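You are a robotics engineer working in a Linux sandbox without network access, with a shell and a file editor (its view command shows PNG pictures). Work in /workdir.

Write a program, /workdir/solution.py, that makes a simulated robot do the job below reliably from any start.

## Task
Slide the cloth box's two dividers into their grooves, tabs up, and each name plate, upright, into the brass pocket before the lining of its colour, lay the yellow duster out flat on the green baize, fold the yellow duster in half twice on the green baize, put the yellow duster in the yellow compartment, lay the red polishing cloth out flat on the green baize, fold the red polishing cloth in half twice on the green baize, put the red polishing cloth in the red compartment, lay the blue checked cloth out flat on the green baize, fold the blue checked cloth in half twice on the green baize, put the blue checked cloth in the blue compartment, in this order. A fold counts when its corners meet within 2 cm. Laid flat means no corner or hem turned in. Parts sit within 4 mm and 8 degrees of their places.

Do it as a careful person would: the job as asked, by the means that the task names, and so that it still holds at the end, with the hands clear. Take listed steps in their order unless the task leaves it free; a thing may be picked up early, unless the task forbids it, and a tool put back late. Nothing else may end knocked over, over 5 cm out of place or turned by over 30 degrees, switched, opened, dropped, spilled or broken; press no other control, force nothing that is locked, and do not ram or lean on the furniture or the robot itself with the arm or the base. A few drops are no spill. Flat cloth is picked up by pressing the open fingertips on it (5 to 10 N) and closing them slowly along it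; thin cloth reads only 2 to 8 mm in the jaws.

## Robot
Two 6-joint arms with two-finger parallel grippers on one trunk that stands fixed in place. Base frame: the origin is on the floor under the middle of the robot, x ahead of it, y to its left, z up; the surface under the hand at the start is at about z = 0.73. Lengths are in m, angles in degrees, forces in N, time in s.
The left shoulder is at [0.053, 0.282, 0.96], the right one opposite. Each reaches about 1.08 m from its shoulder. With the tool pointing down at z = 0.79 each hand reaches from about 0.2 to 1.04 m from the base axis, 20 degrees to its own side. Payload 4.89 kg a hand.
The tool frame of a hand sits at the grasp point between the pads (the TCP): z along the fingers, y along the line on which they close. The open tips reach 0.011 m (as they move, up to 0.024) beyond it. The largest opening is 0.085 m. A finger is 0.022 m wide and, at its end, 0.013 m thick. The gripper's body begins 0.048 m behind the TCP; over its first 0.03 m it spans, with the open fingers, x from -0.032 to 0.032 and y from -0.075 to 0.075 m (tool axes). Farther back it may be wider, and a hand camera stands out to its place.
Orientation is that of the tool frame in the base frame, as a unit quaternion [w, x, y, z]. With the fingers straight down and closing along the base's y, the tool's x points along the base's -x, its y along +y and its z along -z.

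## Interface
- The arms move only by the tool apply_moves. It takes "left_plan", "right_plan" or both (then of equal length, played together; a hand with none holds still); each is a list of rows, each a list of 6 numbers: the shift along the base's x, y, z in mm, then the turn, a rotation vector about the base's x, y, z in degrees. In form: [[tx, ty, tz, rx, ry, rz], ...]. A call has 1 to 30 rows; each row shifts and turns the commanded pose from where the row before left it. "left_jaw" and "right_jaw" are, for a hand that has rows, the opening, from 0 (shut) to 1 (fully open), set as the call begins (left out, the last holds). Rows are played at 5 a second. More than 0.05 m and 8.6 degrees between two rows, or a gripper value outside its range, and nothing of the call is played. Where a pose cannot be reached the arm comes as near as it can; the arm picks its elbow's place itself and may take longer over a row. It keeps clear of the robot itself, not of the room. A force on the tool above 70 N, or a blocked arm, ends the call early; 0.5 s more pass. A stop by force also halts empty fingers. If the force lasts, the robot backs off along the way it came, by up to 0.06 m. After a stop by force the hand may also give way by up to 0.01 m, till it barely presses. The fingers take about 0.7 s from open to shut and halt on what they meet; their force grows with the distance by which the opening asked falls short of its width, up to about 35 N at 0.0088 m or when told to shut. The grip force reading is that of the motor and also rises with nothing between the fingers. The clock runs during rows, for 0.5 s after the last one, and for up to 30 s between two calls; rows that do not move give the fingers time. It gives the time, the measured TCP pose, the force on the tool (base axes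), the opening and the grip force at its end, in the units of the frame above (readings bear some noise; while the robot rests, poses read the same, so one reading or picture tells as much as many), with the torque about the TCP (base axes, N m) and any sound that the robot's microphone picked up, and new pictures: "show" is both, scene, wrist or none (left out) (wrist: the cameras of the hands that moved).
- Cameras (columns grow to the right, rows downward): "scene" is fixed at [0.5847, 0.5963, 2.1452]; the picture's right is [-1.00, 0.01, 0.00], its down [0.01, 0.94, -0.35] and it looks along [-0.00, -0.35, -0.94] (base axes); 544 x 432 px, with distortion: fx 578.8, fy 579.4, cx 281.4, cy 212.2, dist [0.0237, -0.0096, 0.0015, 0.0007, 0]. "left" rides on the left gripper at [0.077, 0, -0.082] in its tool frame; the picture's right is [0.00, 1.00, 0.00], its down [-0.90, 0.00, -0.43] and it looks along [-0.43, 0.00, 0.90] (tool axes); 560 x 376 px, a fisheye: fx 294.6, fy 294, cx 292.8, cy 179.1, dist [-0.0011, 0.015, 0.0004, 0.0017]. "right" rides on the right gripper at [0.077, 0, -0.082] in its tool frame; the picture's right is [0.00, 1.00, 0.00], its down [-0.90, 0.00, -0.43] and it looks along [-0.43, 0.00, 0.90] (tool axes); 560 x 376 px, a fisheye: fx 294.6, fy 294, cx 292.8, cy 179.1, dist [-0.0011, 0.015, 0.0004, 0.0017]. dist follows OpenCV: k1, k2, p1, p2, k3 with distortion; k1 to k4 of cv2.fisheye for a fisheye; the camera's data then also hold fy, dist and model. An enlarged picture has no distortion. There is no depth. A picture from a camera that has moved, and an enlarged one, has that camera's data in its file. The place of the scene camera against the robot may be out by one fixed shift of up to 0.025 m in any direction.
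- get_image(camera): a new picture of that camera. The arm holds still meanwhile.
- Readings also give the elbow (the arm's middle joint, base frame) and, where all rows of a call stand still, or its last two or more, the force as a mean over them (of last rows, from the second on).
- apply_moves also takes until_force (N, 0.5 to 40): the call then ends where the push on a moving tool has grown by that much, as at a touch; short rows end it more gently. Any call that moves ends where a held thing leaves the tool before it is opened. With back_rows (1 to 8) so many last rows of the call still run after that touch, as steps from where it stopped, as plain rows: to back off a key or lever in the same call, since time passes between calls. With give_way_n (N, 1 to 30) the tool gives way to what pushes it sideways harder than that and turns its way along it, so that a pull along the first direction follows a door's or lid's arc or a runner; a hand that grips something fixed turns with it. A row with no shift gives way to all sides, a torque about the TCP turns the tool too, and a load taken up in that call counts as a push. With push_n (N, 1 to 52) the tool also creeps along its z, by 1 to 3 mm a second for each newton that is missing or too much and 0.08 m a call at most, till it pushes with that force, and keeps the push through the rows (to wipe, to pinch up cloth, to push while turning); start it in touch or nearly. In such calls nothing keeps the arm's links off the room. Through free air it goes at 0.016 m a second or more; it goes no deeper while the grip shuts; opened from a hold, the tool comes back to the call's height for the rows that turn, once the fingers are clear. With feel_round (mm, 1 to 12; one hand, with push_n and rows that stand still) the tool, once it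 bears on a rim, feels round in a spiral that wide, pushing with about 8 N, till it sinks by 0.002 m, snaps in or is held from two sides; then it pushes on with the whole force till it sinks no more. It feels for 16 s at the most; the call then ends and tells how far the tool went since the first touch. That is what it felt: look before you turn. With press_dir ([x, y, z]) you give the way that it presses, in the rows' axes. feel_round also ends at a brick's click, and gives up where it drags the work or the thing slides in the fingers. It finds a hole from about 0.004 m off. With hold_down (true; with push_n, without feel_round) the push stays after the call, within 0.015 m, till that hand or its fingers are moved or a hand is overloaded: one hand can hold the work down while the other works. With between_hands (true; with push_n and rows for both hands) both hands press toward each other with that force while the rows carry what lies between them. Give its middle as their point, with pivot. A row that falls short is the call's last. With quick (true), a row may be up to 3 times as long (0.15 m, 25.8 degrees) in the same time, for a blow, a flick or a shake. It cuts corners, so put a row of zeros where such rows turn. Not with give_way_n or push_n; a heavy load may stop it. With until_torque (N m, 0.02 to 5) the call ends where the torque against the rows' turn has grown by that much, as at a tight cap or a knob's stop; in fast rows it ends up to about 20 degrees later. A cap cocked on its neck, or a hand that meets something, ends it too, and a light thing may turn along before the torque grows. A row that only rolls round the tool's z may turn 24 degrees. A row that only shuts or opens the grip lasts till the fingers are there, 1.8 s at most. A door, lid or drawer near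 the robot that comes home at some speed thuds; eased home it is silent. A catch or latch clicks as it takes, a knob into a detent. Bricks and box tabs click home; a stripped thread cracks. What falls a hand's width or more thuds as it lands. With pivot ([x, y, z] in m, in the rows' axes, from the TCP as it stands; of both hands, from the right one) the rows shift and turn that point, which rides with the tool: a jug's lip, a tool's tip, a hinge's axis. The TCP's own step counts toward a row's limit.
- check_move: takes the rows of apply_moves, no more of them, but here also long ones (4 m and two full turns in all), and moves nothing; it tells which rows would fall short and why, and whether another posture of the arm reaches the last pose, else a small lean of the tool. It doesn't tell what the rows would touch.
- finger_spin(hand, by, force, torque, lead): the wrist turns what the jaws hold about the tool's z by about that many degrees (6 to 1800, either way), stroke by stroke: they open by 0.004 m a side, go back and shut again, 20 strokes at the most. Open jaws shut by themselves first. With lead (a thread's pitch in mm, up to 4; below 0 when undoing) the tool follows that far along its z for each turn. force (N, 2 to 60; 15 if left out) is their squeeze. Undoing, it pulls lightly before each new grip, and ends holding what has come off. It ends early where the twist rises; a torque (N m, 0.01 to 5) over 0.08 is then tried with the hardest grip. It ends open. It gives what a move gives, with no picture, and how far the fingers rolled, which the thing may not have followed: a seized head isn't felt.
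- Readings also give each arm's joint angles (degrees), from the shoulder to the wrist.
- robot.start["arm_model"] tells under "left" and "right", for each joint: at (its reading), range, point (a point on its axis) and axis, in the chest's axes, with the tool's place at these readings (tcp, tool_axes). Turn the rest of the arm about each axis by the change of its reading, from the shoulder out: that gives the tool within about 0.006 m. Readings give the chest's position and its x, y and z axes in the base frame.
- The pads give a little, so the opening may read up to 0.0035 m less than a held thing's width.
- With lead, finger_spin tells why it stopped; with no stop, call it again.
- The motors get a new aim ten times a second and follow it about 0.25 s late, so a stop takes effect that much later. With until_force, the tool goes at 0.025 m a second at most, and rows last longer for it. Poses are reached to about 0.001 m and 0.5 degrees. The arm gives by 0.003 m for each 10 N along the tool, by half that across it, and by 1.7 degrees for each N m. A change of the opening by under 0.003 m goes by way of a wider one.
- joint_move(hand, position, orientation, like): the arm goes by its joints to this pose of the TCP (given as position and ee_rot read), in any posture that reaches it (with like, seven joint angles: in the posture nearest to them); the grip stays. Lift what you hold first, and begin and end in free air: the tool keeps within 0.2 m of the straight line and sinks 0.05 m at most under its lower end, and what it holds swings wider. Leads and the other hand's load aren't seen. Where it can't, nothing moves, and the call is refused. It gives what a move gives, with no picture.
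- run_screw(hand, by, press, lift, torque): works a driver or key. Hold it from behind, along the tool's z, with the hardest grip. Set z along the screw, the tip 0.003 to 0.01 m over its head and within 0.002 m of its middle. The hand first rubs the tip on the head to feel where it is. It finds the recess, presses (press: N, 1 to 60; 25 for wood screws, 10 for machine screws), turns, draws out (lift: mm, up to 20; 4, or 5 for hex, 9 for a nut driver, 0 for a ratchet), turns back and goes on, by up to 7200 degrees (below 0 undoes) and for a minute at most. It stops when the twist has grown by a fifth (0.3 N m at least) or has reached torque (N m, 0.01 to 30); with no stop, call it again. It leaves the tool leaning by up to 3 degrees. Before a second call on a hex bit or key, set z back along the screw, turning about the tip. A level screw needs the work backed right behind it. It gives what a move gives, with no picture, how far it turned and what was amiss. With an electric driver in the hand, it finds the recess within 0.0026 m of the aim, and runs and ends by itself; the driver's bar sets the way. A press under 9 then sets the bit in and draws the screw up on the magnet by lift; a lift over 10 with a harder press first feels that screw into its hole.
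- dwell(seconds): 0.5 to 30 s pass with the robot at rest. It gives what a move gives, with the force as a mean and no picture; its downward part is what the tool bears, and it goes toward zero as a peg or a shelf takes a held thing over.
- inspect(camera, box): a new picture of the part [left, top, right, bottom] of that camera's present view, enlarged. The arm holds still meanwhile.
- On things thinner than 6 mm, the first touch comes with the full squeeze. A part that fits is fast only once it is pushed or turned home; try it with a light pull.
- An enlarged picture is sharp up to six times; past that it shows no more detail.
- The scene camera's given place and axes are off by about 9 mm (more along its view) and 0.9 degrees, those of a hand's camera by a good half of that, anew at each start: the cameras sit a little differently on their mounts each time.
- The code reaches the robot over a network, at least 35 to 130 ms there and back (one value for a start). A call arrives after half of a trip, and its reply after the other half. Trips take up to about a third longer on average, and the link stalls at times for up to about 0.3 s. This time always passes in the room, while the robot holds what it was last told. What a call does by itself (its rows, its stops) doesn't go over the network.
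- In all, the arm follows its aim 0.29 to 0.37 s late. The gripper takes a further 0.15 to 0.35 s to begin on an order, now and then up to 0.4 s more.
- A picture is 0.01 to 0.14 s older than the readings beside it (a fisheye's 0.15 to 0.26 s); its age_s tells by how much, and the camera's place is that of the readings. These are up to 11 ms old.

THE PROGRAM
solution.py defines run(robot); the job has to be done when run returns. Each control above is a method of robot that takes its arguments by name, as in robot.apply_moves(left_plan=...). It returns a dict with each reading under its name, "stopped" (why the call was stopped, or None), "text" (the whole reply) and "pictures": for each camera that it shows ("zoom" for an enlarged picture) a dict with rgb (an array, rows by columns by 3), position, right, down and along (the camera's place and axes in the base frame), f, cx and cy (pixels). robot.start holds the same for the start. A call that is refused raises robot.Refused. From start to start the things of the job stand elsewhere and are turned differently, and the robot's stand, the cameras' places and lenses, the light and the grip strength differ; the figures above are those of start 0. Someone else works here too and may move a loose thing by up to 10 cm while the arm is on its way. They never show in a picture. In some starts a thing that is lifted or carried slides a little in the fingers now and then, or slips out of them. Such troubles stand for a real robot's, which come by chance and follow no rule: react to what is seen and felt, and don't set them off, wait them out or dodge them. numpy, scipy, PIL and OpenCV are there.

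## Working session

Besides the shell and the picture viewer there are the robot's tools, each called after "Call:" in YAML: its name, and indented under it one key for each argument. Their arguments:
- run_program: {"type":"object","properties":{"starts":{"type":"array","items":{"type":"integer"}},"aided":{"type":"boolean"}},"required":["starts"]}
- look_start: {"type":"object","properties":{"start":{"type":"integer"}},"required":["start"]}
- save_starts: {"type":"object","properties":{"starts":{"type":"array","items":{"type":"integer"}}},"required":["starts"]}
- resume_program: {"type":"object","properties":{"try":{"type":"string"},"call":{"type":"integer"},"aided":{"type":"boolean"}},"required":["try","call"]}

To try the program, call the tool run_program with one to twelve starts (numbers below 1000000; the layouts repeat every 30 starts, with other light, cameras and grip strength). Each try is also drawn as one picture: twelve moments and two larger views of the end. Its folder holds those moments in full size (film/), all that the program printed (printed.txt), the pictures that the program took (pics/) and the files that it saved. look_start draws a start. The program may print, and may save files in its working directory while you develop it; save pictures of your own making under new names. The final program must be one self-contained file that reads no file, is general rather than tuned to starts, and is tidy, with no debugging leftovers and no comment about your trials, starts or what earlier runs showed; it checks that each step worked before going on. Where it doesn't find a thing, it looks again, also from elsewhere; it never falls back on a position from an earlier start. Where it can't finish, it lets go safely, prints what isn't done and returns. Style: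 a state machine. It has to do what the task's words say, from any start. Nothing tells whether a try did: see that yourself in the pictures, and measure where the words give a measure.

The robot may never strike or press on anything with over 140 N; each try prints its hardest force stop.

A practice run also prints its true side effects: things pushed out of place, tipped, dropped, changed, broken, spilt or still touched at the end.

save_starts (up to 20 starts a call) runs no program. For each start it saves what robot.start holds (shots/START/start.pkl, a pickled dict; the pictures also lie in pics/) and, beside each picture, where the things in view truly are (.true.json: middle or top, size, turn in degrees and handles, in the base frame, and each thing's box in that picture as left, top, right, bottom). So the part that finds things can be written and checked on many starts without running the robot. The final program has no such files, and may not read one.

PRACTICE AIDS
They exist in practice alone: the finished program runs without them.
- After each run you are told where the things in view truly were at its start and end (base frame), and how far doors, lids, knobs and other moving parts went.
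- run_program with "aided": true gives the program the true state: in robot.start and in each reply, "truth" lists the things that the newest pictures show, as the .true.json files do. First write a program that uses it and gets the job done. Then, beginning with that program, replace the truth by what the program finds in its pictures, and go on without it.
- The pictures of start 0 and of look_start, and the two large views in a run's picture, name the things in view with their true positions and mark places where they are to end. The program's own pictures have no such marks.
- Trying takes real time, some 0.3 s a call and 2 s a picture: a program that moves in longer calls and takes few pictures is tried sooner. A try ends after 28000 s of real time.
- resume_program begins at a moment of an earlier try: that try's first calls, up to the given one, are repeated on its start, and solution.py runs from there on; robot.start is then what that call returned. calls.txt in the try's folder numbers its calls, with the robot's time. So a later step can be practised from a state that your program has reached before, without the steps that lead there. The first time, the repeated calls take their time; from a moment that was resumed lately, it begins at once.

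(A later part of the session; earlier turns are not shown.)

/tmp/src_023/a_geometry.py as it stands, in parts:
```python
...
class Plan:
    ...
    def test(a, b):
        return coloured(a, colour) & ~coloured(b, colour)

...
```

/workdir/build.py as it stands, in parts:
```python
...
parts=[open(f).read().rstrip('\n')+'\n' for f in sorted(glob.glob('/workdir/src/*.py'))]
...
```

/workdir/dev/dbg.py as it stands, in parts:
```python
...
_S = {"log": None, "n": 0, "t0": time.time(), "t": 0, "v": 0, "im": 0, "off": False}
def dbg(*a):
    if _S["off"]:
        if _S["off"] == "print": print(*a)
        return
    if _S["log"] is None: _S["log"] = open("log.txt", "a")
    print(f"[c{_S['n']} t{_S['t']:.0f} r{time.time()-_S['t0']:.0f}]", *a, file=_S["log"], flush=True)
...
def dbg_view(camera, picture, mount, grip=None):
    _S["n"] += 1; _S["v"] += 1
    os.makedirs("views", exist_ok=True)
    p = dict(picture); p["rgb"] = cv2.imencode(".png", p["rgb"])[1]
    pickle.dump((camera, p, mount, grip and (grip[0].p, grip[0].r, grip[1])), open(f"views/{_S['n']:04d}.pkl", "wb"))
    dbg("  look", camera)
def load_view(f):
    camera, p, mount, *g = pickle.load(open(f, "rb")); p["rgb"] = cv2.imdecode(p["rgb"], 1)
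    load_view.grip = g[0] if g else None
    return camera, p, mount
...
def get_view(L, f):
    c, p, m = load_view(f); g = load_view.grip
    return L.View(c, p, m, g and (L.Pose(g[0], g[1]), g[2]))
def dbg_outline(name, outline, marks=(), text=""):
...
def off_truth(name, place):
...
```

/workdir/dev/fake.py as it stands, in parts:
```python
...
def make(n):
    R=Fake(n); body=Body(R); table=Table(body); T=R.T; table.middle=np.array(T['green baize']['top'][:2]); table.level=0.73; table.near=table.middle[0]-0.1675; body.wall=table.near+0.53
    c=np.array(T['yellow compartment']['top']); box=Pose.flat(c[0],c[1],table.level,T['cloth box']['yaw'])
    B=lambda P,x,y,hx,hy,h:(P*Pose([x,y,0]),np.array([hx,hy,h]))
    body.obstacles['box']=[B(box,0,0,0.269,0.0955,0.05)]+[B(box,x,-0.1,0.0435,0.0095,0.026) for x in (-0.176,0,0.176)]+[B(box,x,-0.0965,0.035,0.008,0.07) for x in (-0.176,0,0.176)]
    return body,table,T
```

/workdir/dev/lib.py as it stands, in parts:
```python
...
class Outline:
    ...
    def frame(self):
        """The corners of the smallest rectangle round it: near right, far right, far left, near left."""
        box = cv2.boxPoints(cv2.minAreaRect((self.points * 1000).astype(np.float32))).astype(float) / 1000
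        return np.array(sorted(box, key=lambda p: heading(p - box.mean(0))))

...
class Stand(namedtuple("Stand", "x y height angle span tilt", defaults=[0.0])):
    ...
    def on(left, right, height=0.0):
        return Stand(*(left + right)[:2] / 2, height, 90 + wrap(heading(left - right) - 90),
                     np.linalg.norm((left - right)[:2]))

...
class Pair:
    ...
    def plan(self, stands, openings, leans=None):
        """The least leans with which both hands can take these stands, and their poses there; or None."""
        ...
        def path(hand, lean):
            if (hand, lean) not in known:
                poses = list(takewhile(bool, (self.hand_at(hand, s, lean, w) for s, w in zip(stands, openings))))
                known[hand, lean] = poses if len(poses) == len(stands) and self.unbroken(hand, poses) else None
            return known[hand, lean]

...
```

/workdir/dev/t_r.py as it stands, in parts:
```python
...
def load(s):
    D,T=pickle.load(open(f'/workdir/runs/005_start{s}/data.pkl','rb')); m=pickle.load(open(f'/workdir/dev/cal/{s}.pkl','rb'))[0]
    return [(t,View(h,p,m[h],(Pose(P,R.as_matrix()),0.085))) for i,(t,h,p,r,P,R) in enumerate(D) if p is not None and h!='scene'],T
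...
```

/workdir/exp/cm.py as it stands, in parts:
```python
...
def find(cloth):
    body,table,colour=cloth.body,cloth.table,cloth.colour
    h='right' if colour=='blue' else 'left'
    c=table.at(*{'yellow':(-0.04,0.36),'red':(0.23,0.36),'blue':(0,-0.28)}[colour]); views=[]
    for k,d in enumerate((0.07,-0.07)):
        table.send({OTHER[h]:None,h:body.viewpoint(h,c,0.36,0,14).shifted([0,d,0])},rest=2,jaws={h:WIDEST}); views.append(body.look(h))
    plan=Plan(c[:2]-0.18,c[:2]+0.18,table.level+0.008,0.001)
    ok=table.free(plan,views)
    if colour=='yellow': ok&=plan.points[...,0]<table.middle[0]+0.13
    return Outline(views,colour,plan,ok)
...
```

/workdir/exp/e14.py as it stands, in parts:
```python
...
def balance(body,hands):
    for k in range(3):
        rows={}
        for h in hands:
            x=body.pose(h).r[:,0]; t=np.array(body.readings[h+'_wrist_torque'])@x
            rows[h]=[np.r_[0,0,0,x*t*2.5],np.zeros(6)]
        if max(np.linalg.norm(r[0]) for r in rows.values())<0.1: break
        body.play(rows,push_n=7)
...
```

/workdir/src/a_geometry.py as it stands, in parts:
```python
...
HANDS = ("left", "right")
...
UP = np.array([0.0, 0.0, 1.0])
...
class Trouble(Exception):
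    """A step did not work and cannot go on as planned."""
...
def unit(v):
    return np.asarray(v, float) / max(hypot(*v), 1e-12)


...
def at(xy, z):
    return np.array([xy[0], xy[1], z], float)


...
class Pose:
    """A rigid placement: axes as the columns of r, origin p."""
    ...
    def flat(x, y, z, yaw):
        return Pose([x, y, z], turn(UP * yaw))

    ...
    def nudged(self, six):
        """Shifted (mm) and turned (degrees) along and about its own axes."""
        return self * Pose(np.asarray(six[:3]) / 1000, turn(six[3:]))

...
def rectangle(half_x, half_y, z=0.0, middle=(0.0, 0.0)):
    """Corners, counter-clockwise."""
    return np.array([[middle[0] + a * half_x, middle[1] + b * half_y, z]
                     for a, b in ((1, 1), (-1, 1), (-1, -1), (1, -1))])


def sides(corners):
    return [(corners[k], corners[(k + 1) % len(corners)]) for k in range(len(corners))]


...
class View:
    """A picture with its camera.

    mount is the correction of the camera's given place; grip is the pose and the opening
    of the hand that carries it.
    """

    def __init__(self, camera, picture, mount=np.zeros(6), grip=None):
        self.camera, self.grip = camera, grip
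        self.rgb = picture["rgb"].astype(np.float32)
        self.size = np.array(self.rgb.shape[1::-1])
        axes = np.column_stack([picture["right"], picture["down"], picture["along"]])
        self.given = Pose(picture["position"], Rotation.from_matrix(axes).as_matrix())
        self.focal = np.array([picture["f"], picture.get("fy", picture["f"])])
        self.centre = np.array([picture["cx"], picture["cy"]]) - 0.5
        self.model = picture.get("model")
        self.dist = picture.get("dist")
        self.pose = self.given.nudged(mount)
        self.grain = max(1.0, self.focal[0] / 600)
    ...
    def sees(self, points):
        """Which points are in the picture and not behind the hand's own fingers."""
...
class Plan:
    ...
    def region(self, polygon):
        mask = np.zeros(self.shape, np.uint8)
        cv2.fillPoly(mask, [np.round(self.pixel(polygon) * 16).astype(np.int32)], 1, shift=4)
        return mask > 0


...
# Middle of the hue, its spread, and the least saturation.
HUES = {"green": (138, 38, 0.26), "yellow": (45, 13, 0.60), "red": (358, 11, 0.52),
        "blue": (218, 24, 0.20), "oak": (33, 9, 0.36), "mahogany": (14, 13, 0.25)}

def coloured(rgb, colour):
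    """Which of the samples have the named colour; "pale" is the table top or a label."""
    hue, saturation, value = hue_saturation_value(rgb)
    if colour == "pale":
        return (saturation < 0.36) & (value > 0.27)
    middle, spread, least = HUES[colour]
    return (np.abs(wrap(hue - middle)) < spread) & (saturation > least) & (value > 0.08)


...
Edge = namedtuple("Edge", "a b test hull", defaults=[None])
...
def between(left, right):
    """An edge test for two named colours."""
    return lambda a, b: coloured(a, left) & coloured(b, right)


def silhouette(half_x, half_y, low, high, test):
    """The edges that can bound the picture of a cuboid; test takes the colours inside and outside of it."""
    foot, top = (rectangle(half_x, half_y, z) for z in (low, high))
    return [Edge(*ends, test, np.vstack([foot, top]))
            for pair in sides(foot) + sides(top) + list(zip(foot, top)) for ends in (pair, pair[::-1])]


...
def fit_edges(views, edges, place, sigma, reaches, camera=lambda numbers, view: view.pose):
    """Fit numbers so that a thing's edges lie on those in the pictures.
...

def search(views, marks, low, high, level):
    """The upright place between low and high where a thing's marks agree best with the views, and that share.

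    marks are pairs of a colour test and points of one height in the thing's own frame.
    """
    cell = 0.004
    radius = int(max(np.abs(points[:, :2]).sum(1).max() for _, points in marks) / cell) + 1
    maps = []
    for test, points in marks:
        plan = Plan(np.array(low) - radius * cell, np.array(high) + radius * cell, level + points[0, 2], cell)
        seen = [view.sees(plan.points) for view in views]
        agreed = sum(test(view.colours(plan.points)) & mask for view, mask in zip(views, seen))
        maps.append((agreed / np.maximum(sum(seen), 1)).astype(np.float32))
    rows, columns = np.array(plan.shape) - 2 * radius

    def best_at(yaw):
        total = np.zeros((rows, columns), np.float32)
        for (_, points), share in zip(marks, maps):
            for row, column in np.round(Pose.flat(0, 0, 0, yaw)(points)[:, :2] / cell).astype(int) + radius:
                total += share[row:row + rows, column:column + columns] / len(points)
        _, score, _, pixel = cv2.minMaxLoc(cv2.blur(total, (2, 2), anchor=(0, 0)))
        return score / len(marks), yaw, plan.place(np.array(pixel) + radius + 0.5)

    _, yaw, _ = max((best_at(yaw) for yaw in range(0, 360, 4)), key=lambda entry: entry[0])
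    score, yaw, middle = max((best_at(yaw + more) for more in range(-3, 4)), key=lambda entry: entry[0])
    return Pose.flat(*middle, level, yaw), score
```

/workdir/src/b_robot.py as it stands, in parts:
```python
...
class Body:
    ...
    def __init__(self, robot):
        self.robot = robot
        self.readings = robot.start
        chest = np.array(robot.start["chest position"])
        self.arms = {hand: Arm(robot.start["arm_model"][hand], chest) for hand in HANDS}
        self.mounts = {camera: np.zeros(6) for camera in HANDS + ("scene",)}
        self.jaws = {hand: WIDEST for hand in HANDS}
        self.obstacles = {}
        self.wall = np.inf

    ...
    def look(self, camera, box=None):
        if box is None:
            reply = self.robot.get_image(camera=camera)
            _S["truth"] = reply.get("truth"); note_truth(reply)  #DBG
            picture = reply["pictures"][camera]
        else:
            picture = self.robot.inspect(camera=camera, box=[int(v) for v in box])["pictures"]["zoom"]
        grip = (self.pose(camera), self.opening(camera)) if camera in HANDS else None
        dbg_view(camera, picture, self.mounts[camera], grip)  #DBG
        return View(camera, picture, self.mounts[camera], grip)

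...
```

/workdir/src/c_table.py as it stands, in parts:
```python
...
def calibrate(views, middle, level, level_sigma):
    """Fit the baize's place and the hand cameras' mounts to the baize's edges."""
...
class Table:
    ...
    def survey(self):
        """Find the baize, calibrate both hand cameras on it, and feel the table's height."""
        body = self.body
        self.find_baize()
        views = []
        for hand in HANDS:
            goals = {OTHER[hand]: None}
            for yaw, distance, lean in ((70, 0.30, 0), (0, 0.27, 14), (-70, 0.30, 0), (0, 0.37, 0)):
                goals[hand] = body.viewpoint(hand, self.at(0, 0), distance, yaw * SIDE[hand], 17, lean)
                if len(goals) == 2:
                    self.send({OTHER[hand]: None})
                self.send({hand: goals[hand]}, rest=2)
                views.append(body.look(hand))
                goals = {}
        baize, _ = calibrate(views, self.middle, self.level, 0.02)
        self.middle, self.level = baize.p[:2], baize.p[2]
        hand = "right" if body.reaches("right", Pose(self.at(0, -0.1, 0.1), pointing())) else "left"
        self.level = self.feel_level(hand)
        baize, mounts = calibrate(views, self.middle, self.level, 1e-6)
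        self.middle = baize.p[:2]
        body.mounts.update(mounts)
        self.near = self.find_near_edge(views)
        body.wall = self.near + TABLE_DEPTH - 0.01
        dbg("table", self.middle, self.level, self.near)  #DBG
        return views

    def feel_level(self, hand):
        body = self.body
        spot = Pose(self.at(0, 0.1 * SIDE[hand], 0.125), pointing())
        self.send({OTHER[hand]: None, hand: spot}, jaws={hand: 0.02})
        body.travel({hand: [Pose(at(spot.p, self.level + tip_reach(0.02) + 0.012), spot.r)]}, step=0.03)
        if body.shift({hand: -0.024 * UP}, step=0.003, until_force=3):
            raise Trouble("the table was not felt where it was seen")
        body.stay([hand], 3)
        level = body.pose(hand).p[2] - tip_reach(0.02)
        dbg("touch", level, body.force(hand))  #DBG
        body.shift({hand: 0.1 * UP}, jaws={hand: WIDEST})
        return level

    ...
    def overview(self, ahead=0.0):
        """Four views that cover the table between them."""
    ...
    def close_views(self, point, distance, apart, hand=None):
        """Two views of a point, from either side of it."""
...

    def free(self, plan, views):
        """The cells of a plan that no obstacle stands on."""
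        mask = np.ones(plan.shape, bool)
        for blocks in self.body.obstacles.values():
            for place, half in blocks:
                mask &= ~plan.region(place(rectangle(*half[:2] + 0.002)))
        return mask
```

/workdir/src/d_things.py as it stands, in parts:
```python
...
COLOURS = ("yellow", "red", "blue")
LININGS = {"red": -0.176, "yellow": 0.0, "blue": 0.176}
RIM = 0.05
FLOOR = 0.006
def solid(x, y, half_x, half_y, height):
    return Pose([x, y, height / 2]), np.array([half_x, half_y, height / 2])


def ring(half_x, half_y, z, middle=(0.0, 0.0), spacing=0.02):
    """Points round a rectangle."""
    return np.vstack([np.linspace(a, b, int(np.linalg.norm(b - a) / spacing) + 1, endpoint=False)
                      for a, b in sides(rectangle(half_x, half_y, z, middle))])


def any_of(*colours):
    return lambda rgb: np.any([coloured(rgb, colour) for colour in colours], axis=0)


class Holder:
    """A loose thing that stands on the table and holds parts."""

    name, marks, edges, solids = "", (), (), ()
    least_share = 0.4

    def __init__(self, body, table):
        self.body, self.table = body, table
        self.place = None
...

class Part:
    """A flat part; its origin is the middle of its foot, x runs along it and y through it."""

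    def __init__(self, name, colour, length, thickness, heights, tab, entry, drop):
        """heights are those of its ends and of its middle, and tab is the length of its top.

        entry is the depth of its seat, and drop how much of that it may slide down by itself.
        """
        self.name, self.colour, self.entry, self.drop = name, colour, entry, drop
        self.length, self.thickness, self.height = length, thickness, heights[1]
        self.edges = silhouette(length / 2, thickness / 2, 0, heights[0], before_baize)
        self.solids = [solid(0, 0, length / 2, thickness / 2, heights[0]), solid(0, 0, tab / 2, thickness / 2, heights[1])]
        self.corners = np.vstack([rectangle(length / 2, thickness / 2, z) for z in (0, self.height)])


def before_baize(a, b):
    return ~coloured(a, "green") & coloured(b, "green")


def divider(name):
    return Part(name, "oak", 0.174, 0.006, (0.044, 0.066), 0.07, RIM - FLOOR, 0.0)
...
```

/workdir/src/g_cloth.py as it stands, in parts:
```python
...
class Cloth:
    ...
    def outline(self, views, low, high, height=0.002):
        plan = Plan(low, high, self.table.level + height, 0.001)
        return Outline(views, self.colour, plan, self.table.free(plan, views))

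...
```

```bash
cd /workdir && python3 - <<'E'
def sub(f,a,b):
    s=open(f).read(); assert s.count(a)==1,(f,a,s.count(a)); open(f,'w').write(s.replace(a,b))
A='src/a_geometry.py';B='src/b_robot.py'; T='src/c_table.py'; D='src/d_things.py'
sub(A,'''    mount is the correction of the camera's given place; grip is the pose and the opening
    of the hand that carries it.
    """

    def __init__(self, camera, picture, mount=np.zeros(6), grip=None):
        self.camera, self.grip = camera, grip
        self.rgb = picture["rgb"].astype(np.float32)
''','''    mount corrects the camera's given place and gain its colours; grip is the pose and the
    opening of the hand that carries it.
    """

    def __init__(self, camera, picture, mount=np.zeros(6), gain=1.0, grip=None):
        self.camera, self.grip = camera, grip
        self.rgb = (picture["rgb"] * gain).astype(np.float32)
''')
sub(A,'''HUES = {"green": (138, 38, 0.26), "yellow": (45, 13, 0.60), "red": (358, 11, 0.52),
        "blue": (218, 24, 0.20), "oak": (33, 9, 0.36), "mahogany": (14, 13, 0.25)}''',
'''HUES = {"green": (143, 38, 0.26), "yellow": (45, 12, 0.58), "red": (356, 11, 0.50),
        "blue": (221, 22, 0.22), "oak": (34, 10, 0.24), "mahogany": (14, 11, 0.22)}''')
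sub(A,"(saturation < 0.36) & (value > 0.27)","(saturation < 0.33) & (value > 0.27)")
sub(A,'''def search(views, marks, low, high, level):
    """The upright place between low and high where a thing's marks agree best with the views, and that share.

    marks are pairs of a colour test and points of one height in the thing's own frame.
    """''','''def agreement(views, marks, place):
    """How well the views show a thing at a place; its marks are pairs of a colour test and points in its own frame."""
    def share(test, points):
        passed = np.concatenate([test(view.colours(points))[view.sees(points)] for view in views])
        return passed.sum() / max(len(passed), 1)

    return np.mean([share(test, place(points)) for test, points in marks])


def search(views, marks, low, high, level, free):
    """The upright place between low and high where a thing's marks agree best with the views, and how well.

    Each mark's points are of one height; free(plan) tells where the thing's middle may be.
    """''')
sub(A,'''    rows, columns = np.array(plan.shape) - 2 * radius
''','''    allowed = free(plan)[radius:-radius, radius:-radius]
    rows, columns = allowed.shape
''')
sub(A,"cv2.minMaxLoc(cv2.blur(total, (2, 2), anchor=(0, 0)))","cv2.minMaxLoc(cv2.blur(total, (2, 2), anchor=(0, 0)) * allowed)")
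sub(B,'''        self.mounts = {camera: np.zeros(6) for camera in HANDS + ("scene",)}
''','''        self.mounts = {camera: np.zeros(6) for camera in HANDS + ("scene",)}
        self.gains = {camera: np.ones(3) for camera in self.mounts}
''')
sub(B,'''        dbg_view(camera, picture, self.mounts[camera], grip)  #DBG
        return View(camera, picture, self.mounts[camera], grip)''','''        dbg_view(camera, picture, np.r_[self.mounts[camera], self.gains[camera]], grip)  #DBG
        return View(camera, picture, self.mounts[camera], self.gains[camera], grip)''')
sub(T,'''        baize, _ = calibrate(views, self.middle, self.level, 0.02)
''','''        for hand in HANDS:
            self.balance(hand, [view for view in views if view.camera == hand])
        baize, _ = calibrate(views, self.middle, self.level, 0.02)
''')
sub(T,'''    def feel_level(self, hand):''','''    def balance(self, camera, views):
        """Set a camera's colours, and those of its views, so that the table top beside the baize is grey."""
        points = [self.at(x, y) for x, y in product(np.linspace(-0.13, 0.13, 20), (-0.23, -0.21, 0.21, 0.23, 0.25))]
        colours = np.vstack([view.colours(points) for view in views])
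        white = np.median(colours[coloured(colours, "pale")], axis=0)
        self.body.gains[camera] = white.mean() / white
        for view in views:
            view.rgb *= self.body.gains[camera].astype(np.float32)

    def feel_level(self, hand):''')
sub(T,'''    def free(self, plan, views):
        """The cells of a plan that no obstacle stands on."""
        mask = np.ones(plan.shape, bool)
        for blocks in self.body.obstacles.values():
            for place, half in blocks:
                mask &= ~plan.region(place(rectangle(*half[:2] + 0.002)))
        return mask''','''    def free(self, plan, margin=0.002, without=()):
        """The cells of a plan that no obstacle stands on."""
        mask = np.ones(plan.shape, bool)
        for name, blocks in self.body.obstacles.items():
            for place, half in blocks if name not in without else ():
                mask &= ~plan.region(place(rectangle(*half[:2] + margin)))
        return mask''')
sub('src/g_cloth.py',"self.table.free(plan, views)","self.table.free(plan)")
sub('exp/cm.py',"table.free(plan,views)","table.free(plan)")
sub('dev/dbg.py',"    return L.View(c, p, m, g and (L.Pose(g[0], g[1]), g[2]))","""    if len(m) == 6:
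        m = np.r_[m, pickle.load(open("/workdir/dev/cal/gains.pkl", "rb"))[int(re.search(r"start(\\d+)", f).group(1)), c]]
    return L.View(c, p, m[:6], m[6:], g and (L.Pose(g[0], g[1]), g[2]))""")
s=open(D).read()
i=s.index("class Holder:"); j=s.index("class Part:")
s=s[:i]+'''def none_of(*colours):
    return lambda rgb: ~any_of(*colours)(rgb)


def bounding(colour):
    """An edge test for the outline of something of one colour."""
    return lambda a, b: coloured(a, colour) & ~coloured(b, colour)


class Holder:
    """A loose thing that stands on the table and holds parts."""

    name, marks, edges, solids = "", (), (), ()

    def __init__(self, body, table):
        self.body, self.table = body, table
        self.place = None
        self.parts = {}

    def put(self, place):
        self.place = place
        self.body.obstacles[self.name] = [(place * pose, half) for pose, half in self.solids]
        for part, seat in self.parts.items():
            self.body.obstacles[part.name] = [(place * seat * pose, half) for pose, half in part.solids]

    def fit(self, views):
        """Refine its place from these views; tells whether they show it there."""
        fit = fit_edges(views, self.edges, lambda n: self.place.nudged([n[0], n[1], 0, 0, 0, n[2]]),
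                        [6, 6, 3], (0.008, 0.003, 0.001))
        ways = np.array([unit(edge.b - edge.a) for edge in self.edges])
        good = (min(fit.found @ np.abs(ways[:, :2])) > 10 and fit.found.sum() > 0.3 * fit.expected.sum()
                and agreement(views, self.marks, fit.place) > 0.5)
        dbg("fit", self.name, good, fit.numbers, fit.found @ np.abs(ways[:, :2]), round(fit.found.sum() / fit.expected.sum(), 2), round(agreement(views, self.marks, fit.place), 2), off_truth(self.name, fit.place))  #DBG
        if good:
            self.put(fit.place)
        return good

    def spot(self, views):
        """Search the table for it in these views; tells whether it was found."""
        low, high = self.table.bounds
        own = [self.name] + [part.name for part in self.parts]
        place, share = search(views, self.marks, low + 0.03, high - 0.03, self.table.level,
                              lambda plan: self.table.free(plan, 0.025, own))
        dbg("search", self.name, round(share, 2), place.p, place.yaw, off_truth(self.name, place))  #DBG
        if share > 0.5:
            self.put(place)
        return share > 0.5 and self.fit(views)

    def locate(self, hand=None):
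        """Look at it from near; if it is not there, search the table and look again."""
        for ahead in (0.0, 0.15, -0.06, None):
            if self.place:
                views = self.table.close_views(self.place.p + 0.02 * UP, *self.viewing, hand)
                if self.fit(views):
                    return views
            if ahead is not None:
                self.spot(self.table.overview(ahead))
        raise Trouble(f"the {self.name} was not found")


class Box(Holder):
    """The cloth box: x runs from its red to its blue end, and the pockets are on its -y side."""

    name = "cloth box"
    viewing = (0.29, 0.2)
    marks = [(any_of(colour), ring(0.064, 0.068, FLOOR, (x, 0), 0.03)) for colour, x in LININGS.items()] + [
        (any_of("pale", *COLOURS), np.vstack([ring(0.04, 0.04, FLOOR, (x, 0), 0.06) for x in LININGS.values()])),
        (any_of("mahogany"), ring(0.265, 0.0915, RIM, spacing=0.04))]
    edges = silhouette(0.269, 0.0955, 0, RIM, between("mahogany", "pale")) + [
        Edge(a, b, between("pale", colour)) for colour, x in LININGS.items()
        for a, b in sides(rectangle(0.0535, 0.0573, FLOOR, (x, 0)))]
    solids = [solid(0, 0, 0.269, 0.0955, FLOOR)] + [
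        *(solid(0, y, 0.269, 0.004, RIM) for y in (-0.0915, 0.0915)),
        *(solid(x, 0, 0.004, 0.0955, RIM) for x in (-0.265, 0.265)),
        *(solid(x, -0.1025, 0.0435, 0.007, 0.026) for x in LININGS.values())]
    grooves = [Pose.flat(x, 0, FLOOR, 90) for x in (-0.088, 0.088)]
    pockets = {colour: Pose([x, -0.1025, 0.007]) for colour, x in LININGS.items()}


class Block(Holder):
    """An oak block with slots along its x, in which parts stand at first."""

    viewing = (0.28, 0.14)

    def __init__(self, body, table, name, half, slots):
        super().__init__(body, table)
        self.name, self.slots = name, slots
        self.marks = [(any_of("oak"), ring(*np.array(half) - 0.006, 0.02)),
                      (none_of("oak"), ring(*np.array(half) + 0.01, 0.015))]
        self.edges = silhouette(*half, 0, 0.02, bounding("oak"))
        self.solids = [solid(0, 0, *half, 0.02)]


class PlateBlock(Block):
    def __init__(self, body, table):
        super().__init__(body, table, "plate block", (0.045, 0.07), [Pose([0, y, 0.004]) for y in (-0.048, 0, 0.048)])
        self.marks += [(any_of("oak", *COLOURS), np.vstack([slot(ring(0.03, 0, 0.04)) for slot in self.slots]))]

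    def stock(self, views, parts):
        """Work out in which slots these plates stand."""
        shares = {part: [part.shown(views, self.place * slot) for slot in self.slots] for part in parts}
        dbg("stock", {p.name: np.round(v, 2) for p, v in shares.items()})  #DBG
        self.parts = {part: self.slots[np.argmax(found)] for part, found in shares.items() if max(found) > 0.5}
        self.put(self.place)


class SlottedBlock(Block):
    def __init__(self, body, table):
        super().__init__(body, table, "slotted block", (0.1, 0.04), [Pose([0, y, 0.005]) for y in (-0.022, 0.022)])

    def stock(self, views, parts):
        self.parts = self.parts or dict(zip(parts, self.slots))
        self.put(self.place)


'''+s[j:]
s=s.replace('''        self.corners = np.vstack([rectangle(length / 2, thickness / 2, z) for z in (0, self.height)])

''','''        self.corners = np.vstack([rectangle(length / 2, thickness / 2, z) for z in (0, self.height)])
        self.top = np.array([(x, 0, self.height - z) for x in np.linspace(-0.024, 0.024, 13) for z in (0.003, 0.006, 0.009)])

    def shown(self, views, place):
        """How well the views show its top at a place."""
        return agreement(views, [(any_of(self.colour), self.top)], place)

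''')
open(D,'w').write(s)
E
python3 build.py; cat > dev/mk_gains.py <<'E'
import sys,glob,pickle; sys.path[:0]=['/workdir/dev','/workdir']
from fake import *; import lib as L; from dbg import load_view
G={}
for s in (0,1,2,3,4,5,6,7,8,9,19,26):
    body,table,T=make(s)
    for cam in HANDS:
        vs=[L.View(c,p,m) for c,p,m in (load_view(f) for f in sorted(glob.glob(f'/workdir/runs/023_start{s}/views/*.pkl'))[:4]) if c==cam]
        table.balance(cam,vs); G[s,cam]=body.gains[cam]
    G[s,'scene']=np.ones(3)
pickle.dump(G,open('/workdir/dev/cal/gains.pkl','wb')); print(G)
E
python3 dev/mk_gains.py | cut -c1-400
cat > dev/t_b.py <<'E'
"""replay holder fits of a run offline"""
import sys,glob,pickle,re; sys.path[:0]=['/workdir/dev','/workdir']
from fake import *; import lib as L; from dbg import get_view,_S
_S['off']='print'
run=sys.argv[1]
for s in map(int,sys.argv[2:]):
    body,table,T=make(s); body.obstacles.clear(); _S['T']={k:(v if isinstance(v,list) else [v]) for k,v in T.items()}
    H={h.name:h for h in (Box(body,table),SlottedBlock(body,table),PlateBlock(body,table))}
    print('=====',s); pend=[]; n=0
    for l in open(f'/workdir/runs/{run}_start{s}/log.txt'):
        m=re.match(r'\[c(\d+) .*?\] +(look|fit|search|gauge|TROUBLE)\b ?(.*)',l)
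        if not m: continue
        c,k,rest=int(m[1]),m[2],m[3]
        if k=='look': pend.append(c); continue
        if k in('gauge','TROUBLE'): pend=[]; continue
        name=next(x for x in H if rest.startswith(x))
        if k=='search' and n<3:
            n+=1; H[name].spot([get_view(L,f'/workdir/runs/{run}_start{s}/views/{i:04d}.pkl') for i in pend[:4]]); 
        elif k=='fit' and c>6 and pend and H[name].place:
            use=[i for i in pend if i>=c-2 and i>6][-2:]
            vs=[get_view(L,f'/workdir/runs/{run}_start{s}/views/{i:04d}.pkl') for i in use]; print(use,end=' '); H[name].fit(vs); pend=[]
E
python3 dev/t_b.py 024 4 7 3 | cut -c1-170 | head -75
```

```text
{(0, 'left'): array([0.9431, 0.9713, 1.0987], dtype=float32), (0, 'right'): array([0.9351, 0.9749, 1.1051], dtype=float32), (0, 'scene'): array([1., 1., 1.]), (1, 'left'): array([0.9575, 0.9762, 1.0738], dtype=float32), (1, 'right'): array([0.9825, 0.9727, 1.0481], dtype=float32), (1, 'scene'): array([1., 1., 1.]), (2, 'left'): array([0.9335, 0.9782, 1.1032], dtype=float32), (2, 'right'): array([0
===== 4
search cloth box 0.61 [0.7895 0.026  0.73  ] -90.00000000000001 ('off', [-5.5, 0.0, 0.0], 1.0, 0)
fit cloth box True [ 1.3205  4.661  -0.7332] [ 89. 110.] 0.58 0.72 ('off', [-0.8, -1.2, 0.0], 0.3, 0)
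search slotted block 0.86 [ 0.6655 -0.33    0.73  ] 168.0 ('off', [-2.5, -0.0, 0.0], -1.0, 0)
fit slotted block True [-2.5849 -0.5455  1.2001] [60. 38.] 0.62 0.88 ('off', [0.1, -0.0, 0.0], 0.2, 0)
search plate block 0.86 [ 0.4535 -0.306   0.73  ] 99.0 ('off', [1.5, 3.0, 0.0], -2.0, 0)
fit plate block True [-2.8427  1.6452  1.7027] [40. 67.] 0.59 0.88 ('off', [0.3, -0.1, 0.0], -0.3, 0)
[8, 10] fit cloth box True [-0.6395  0.6686  0.0307] [278. 376.] 0.77 0.98 ('off', [-0.2, -0.6, 0.0], 0.3, 0)
[12, 14] fit slotted block True [-0.7394 -0.0687 -0.0614] [104.  52.] 0.66 0.97 ('off', [0.9, -0.1, 0.0], 0.1, 0)
[16] fit slotted block True [-0.3118 -0.2485 -0.0921] [68. 22.] 0.75 1.0 ('off', [1.2, 0.1, 0.0], 0.0, 0)
[28] fit cloth box True [-0.0906  0.0394 -0.052 ] [177. 209.] 0.82 0.98 ('off', [-0.1, -0.5, 0.0], 0.2, 0)
[41, 43] fit slotted block True [0.4619 0.9359 0.0239] [133.  49.] 0.78 1.0 ('off', [0.6, -0.7, 0.0], 0.1, 0)
[45] fit slotted block True [-0.3439 -0.3398 -0.1011] [77. 30.] 0.96 0.98 ('off', [1.0, -0.5, 0.0], -0.0, 0)
[57] fit cloth box True [-0.2619 -0.0942  0.0662] [172. 161.] 0.78 0.81 ('off', [-0.2, -0.3, 0.0], 0.3, 0)
[73, 74] fit plate block True [-1.1437  0.6091 -0.1145] [19. 32.] 0.7 0.94 ('off', [-0.1, -1.3, 0.0], -0.4, 0)
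[79, 80] fit plate block True [-0.4279  1.0591  0.3921] [14. 12.] 0.88 0.96 ('off', [-1.0, -1.9, 0.0], -0.0, 0)
[85, 86] fit plate block True [ 0.1628 -0.4464 -0.1046] [16. 27.] 0.64 0.91 ('off', [-0.6, -1.7, 0.0], -0.1, 0)
[94, 95] fit plate block True [ 0.1692 -1.0521 -0.3204] [18. 27.] 0.62 0.94 ('off', [0.4, -1.3, 0.0], -0.4, 0)
[100, 101] fit plate block False [-0.6855  1.4127  0.6441] [14. 10.] 0.85 0.96 ('off', [-0.9, -2.2, 0.0], 0.2, 0)
[106, 107] fit plate block True [0.0815 1.0611 0.2141] [16. 27.] 0.62 0.91 ('off', [-0.7, -1.4, 0.0], -0.2, 0)
[109, 111] fit plate block False [ 1.2247  0.4238 -0.6613] [37. 10.] 0.83 0.67 ('off', [-1.3, -0.3, 0.0], -0.9, 0)
[116, 118] fit plate block False [0. 0. 0.] [0. 0.] nan 0.0 ('off', [-0.7, -1.4, 0.0], -0.2, 0)
[123, 124] fit plate block True [-0.0907 -0.7878 -0.2406] [19. 29.] 0.66 0.94 ('off', [0.1, -1.4, 0.0], -0.5, 0)
[126, 128] fit plate block False [0. 0. 0.] [0. 0.] nan 0.0 ('off', [0.1, -1.4, 0.0], -0.5, 0)
[133, 134] fit plate block True [-0.518   1.2261  0.6538] [14. 11.] 0.91 0.96 ('off', [-1.0, -2.1, 0.0], 0.2, 0)
[136, 138] fit plate block False [0. 0. 0.] [0. 0.] nan 0.0 ('off', [-1.0, -2.1, 0.0], 0.2, 0)
[143, 144] fit plate block True [ 0.5923 -0.407  -0.4368] [16. 31.] 0.69 0.91 ('off', [-0.7, -1.4, 0.0], -0.3, 0)
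[146, 148] fit plate block False [0. 0. 0.] [0. 0.] nan 0.0 ('off', [-0.7, -1.4, 0.0], -0.3, 0)
[153, 155] fit cloth box True [0.4109 0.8258 0.0362] [274. 302.] 0.68 0.89 ('off', [0.6, -0.7, 0.0], 0.3, 0)
===== 7
search cloth box 0.78 [ 0.8955 -0.056   0.73  ] 91.0 ('off', [-3.5, 3.1, 0.0], 0.0, 0)
fit cloth box True [-2.878  -2.5285  0.376 ] [200. 195.] 0.61 0.7 ('off', [-0.9, 0.3, 0.0], 0.4, 0)
search slotted block 0.87 [ 0.8035 -0.404   0.73  ] 0.0 ('off', [-4.5, 3.0, 0.0], 1.0, 0)
fit slotted block True [ 3.3052 -2.647  -0.6052] [64. 37.] 0.6 0.89 ('off', [-1.2, 0.4, 0.0], 0.4, 0)
search plate block 0.85 [ 0.6075 -0.368   0.73  ] 87.0 ('off', [-0.5, 2.0, 0.0], 1.0, 0)
fit plate block True [-1.5548  0.1268 -1.2582] [48. 73.] 0.66 0.88 ('off', [-0.7, 0.5, 0.0], -0.3, 0)
[8, 10] fit cloth box True [-0.6651 -0.6905  0.0307] [271. 352.] 0.71 0.99 ('off', [-0.2, -0.3, 0.0], 0.4, 0)
[12, 14] fit slotted block True [ 0.7488 -1.212  -0.0864] [85. 50.] 0.58 1.0 ('off', [-0.5, -0.9, 0.0], 0.3, 0)
[16] fit slotted block True [0.0161 0.6794 0.0945] [79. 32.] 0.96 1.0 ('off', [-0.4, -0.2, 0.0], 0.4, 0)
[28] fit cloth box True [0.5644 0.3513 0.4444] [169. 180.] 0.79 0.98 ('off', [-0.6, 0.3, 0.0], 0.9, 0)
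[41, 43] fit slotted block True [ 0.1024 -0.3567 -0.1716] [117.  55.] 0.72 1.0 ('off', [-0.3, -0.5, 0.0], 0.2, 0)
[45] fit slotted block True [-0.9681 -0.1182  0.1207] [102.  19.] 0.99 1.0 ('off', [-1.3, -0.7, 0.0], 0.4, 0)
[57] fit cloth box True [-0.4028 -0.5497 -0.5268] [147. 183.] 0.77 0.79 ('off', [-0.0, -0.1, 0.0], 0.3, 0)
[70, 72] fit plate block True [-0.9471  0.1223  0.0602] [49. 76.] 0.6 0.91 ('off', [-0.9, -0.5, 0.0], -0.2, 0)
[74] fit plate block True [0.4485 3.1471 0.1013] [15. 34.] 0.59 0.72 ('off', [-4.0, 0.2, 0.0], -0.1, 0)
[88, 90] fit plate block True [-0.7584 -3.0678 -0.3124] [78. 82.] 0.76 0.97 ('off', [-1.0, -0.8, 0.0], -0.4, 0)
[92] fit plate block True [0.6552 0.2215 0.175 ] [26. 51.] 0.73 0.77 ('off', [-1.2, -0.1, 0.0], -0.2, 0)
[106, 108] fit plate block True [-0.4281 -0.5268  0.0503] [82. 65.] 0.69 0.98 ('off', [-0.7, -0.6, 0.0], -0.2, 0)
[110] fit plate block True [ 0.6471 -2.0736  0.1392] [52. 44.] 0.77 0.89 ('off', [1.4, -0.1, 0.0], -0.0, 0)
[124, 126] fit cloth box True [-0.2589 -0.0988 -0.    ] [232. 310.] 0.62 0.87 ('off', [0.1, -0.4, 0.0], 0.3, 0)
===== 3
search cloth box 0.8 [0.7395 0.276  0.73  ] -90.00000000000001 ('off', [-4.5, 0.0, 0.0], 0.0, 0)
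fit cloth box True [-0.3382  4.3999 -0.0741] [228. 168.] 0.64 0.73 ('off', [-0.1, 0.3, 0.0], -0.1, 0)
search slotted block 0.88 [ 0.6115 -0.072   0.73  ] 174.0 ('off', [-1.5, -0.0, 0.0], 0.0, 0)
fit slotted block True [-1.499  -0.7213  0.5803] [77. 39.] 0.69 0.88 ('off', [0.1, 0.6, 0.0], 0.6, 0)
search plate block 0.89 [ 0.4115 -0.108   0.73  ] 90.0 ('off', [1.5, 5.0, 0.0], 2.0, 0)
fit plate block True [-3.9699  0.7052 -1.7149] [39. 31.] 0.48 0.93 ('off', [0.8, 1.0, 0.0], 0.3, 0)
[8, 10] fit cloth box True [ 0.8397  0.4577 -0.0024] [289. 386.] 0.77 0.99 ('off', [0.4, -0.5, 0.0], -0.1, 0)
[12, 14] fit slotted block True [-0.6251  1.4912 -0.1771] [76. 55.] 0.51 0.96 ('off', [0.5, -1.0, 0.0], 0.4, 0)
[16] fit slotted block True [ 0.1785 -1.2593  0.0647] [70. 35.] 0.85 1.0 ('off', [0.5, 0.3, 0.0], 0.5, 0)
[28] fit cloth box True [-0.325   0.1891 -0.0618] [186. 212.] 0.84 0.99 ('off', [0.5, -0.2, 0.0], -0.1, 0)
[41, 43] fit slotted block True [ 0.1216 -2.6493 -0.1302] [121.  56.] 0.69 1.0 ('off', [0.6, 2.9, 0.0], 0.3, 0)
[45] fit slotted block True [-0.0989 -1.163   0.1515] [96. 28.] 0.91 1.0 ('off', [0.8, 4.1, 0.0], 0.5, 0)
[57] fit cloth box True [-0.2874  0.0202  0.0711] [169. 162.] 0.77 0.86 ('off', [0.6, 0.1, 0.0], -0.1, 0)
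[71, 73] fit plate block True [ 0.0489  0.8903 -0.1579] [54. 88.] 0.64 0.91 ('off', [-0.1, 1.1, 0.0], 0.1, 0)
[75] fit plate block True [ 0.1724 -0.1178  0.011 ] [31. 66.] 0.76 0.92 ('off', [0.0, 1.3, 0.0], 0.1, 0)
[87] fit cloth box True [ 0.2676  0.2293 -0.1285] [73. 74.] 0.66 0.72 ('off', [0.8, -0.1, 0.0], -0.2, 0)
[93, 95] fit plate block True [ 0.0729 -0.8668  0.6031] [84. 73.] 0.7 0.97 ('off', [0.9, 1.3, 0.0], 0.7, 0)
[97] fit plate block True [0.2229 0.2377 0.0039] [28. 47.] 0.74 0.94 ('off', [0.7, 1.5, 0.0], 0.7, 0)
[111, 113] fit plate block True [-0.4389  2.3654  0.2953] [87. 90.] 0.78 0.98 ('off', [-1.7, 1.2, 0.0], 1.0, 0)
[115] fit plate block True [-3.2307  0.6815  0.0491] [44. 40.] 0.67 0.85 ('off', [-2.4, -2.1, 0.0], 1.1, 0)
[127] fit cloth box True [-0.1124 -0.2793  0.1465] [88. 91.] 0.9 0.76 ('off', [0.5, -0.0, 0.0], -0.0, 0)
[144, 146] fit cloth box True [ 0.3971  0.6474 -0.0368] [292. 324.] 0.7 0.88 ('off', [1.2, -0.4, 0.0], -0.1, 0)/workdir/dev/lib.py:934: RuntimeWarning: invalid value encountered in scalar divide
  dbg("fit", self.name, good, fit.numbers, fit.found @ np.abs(ways[:, :2]), round(fit.found.sum() / fit.expected.sum(), 2), round(agreement(views, self.marks, fit.place), 2), off_truth(self.name, fit.place))  #DBG
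```

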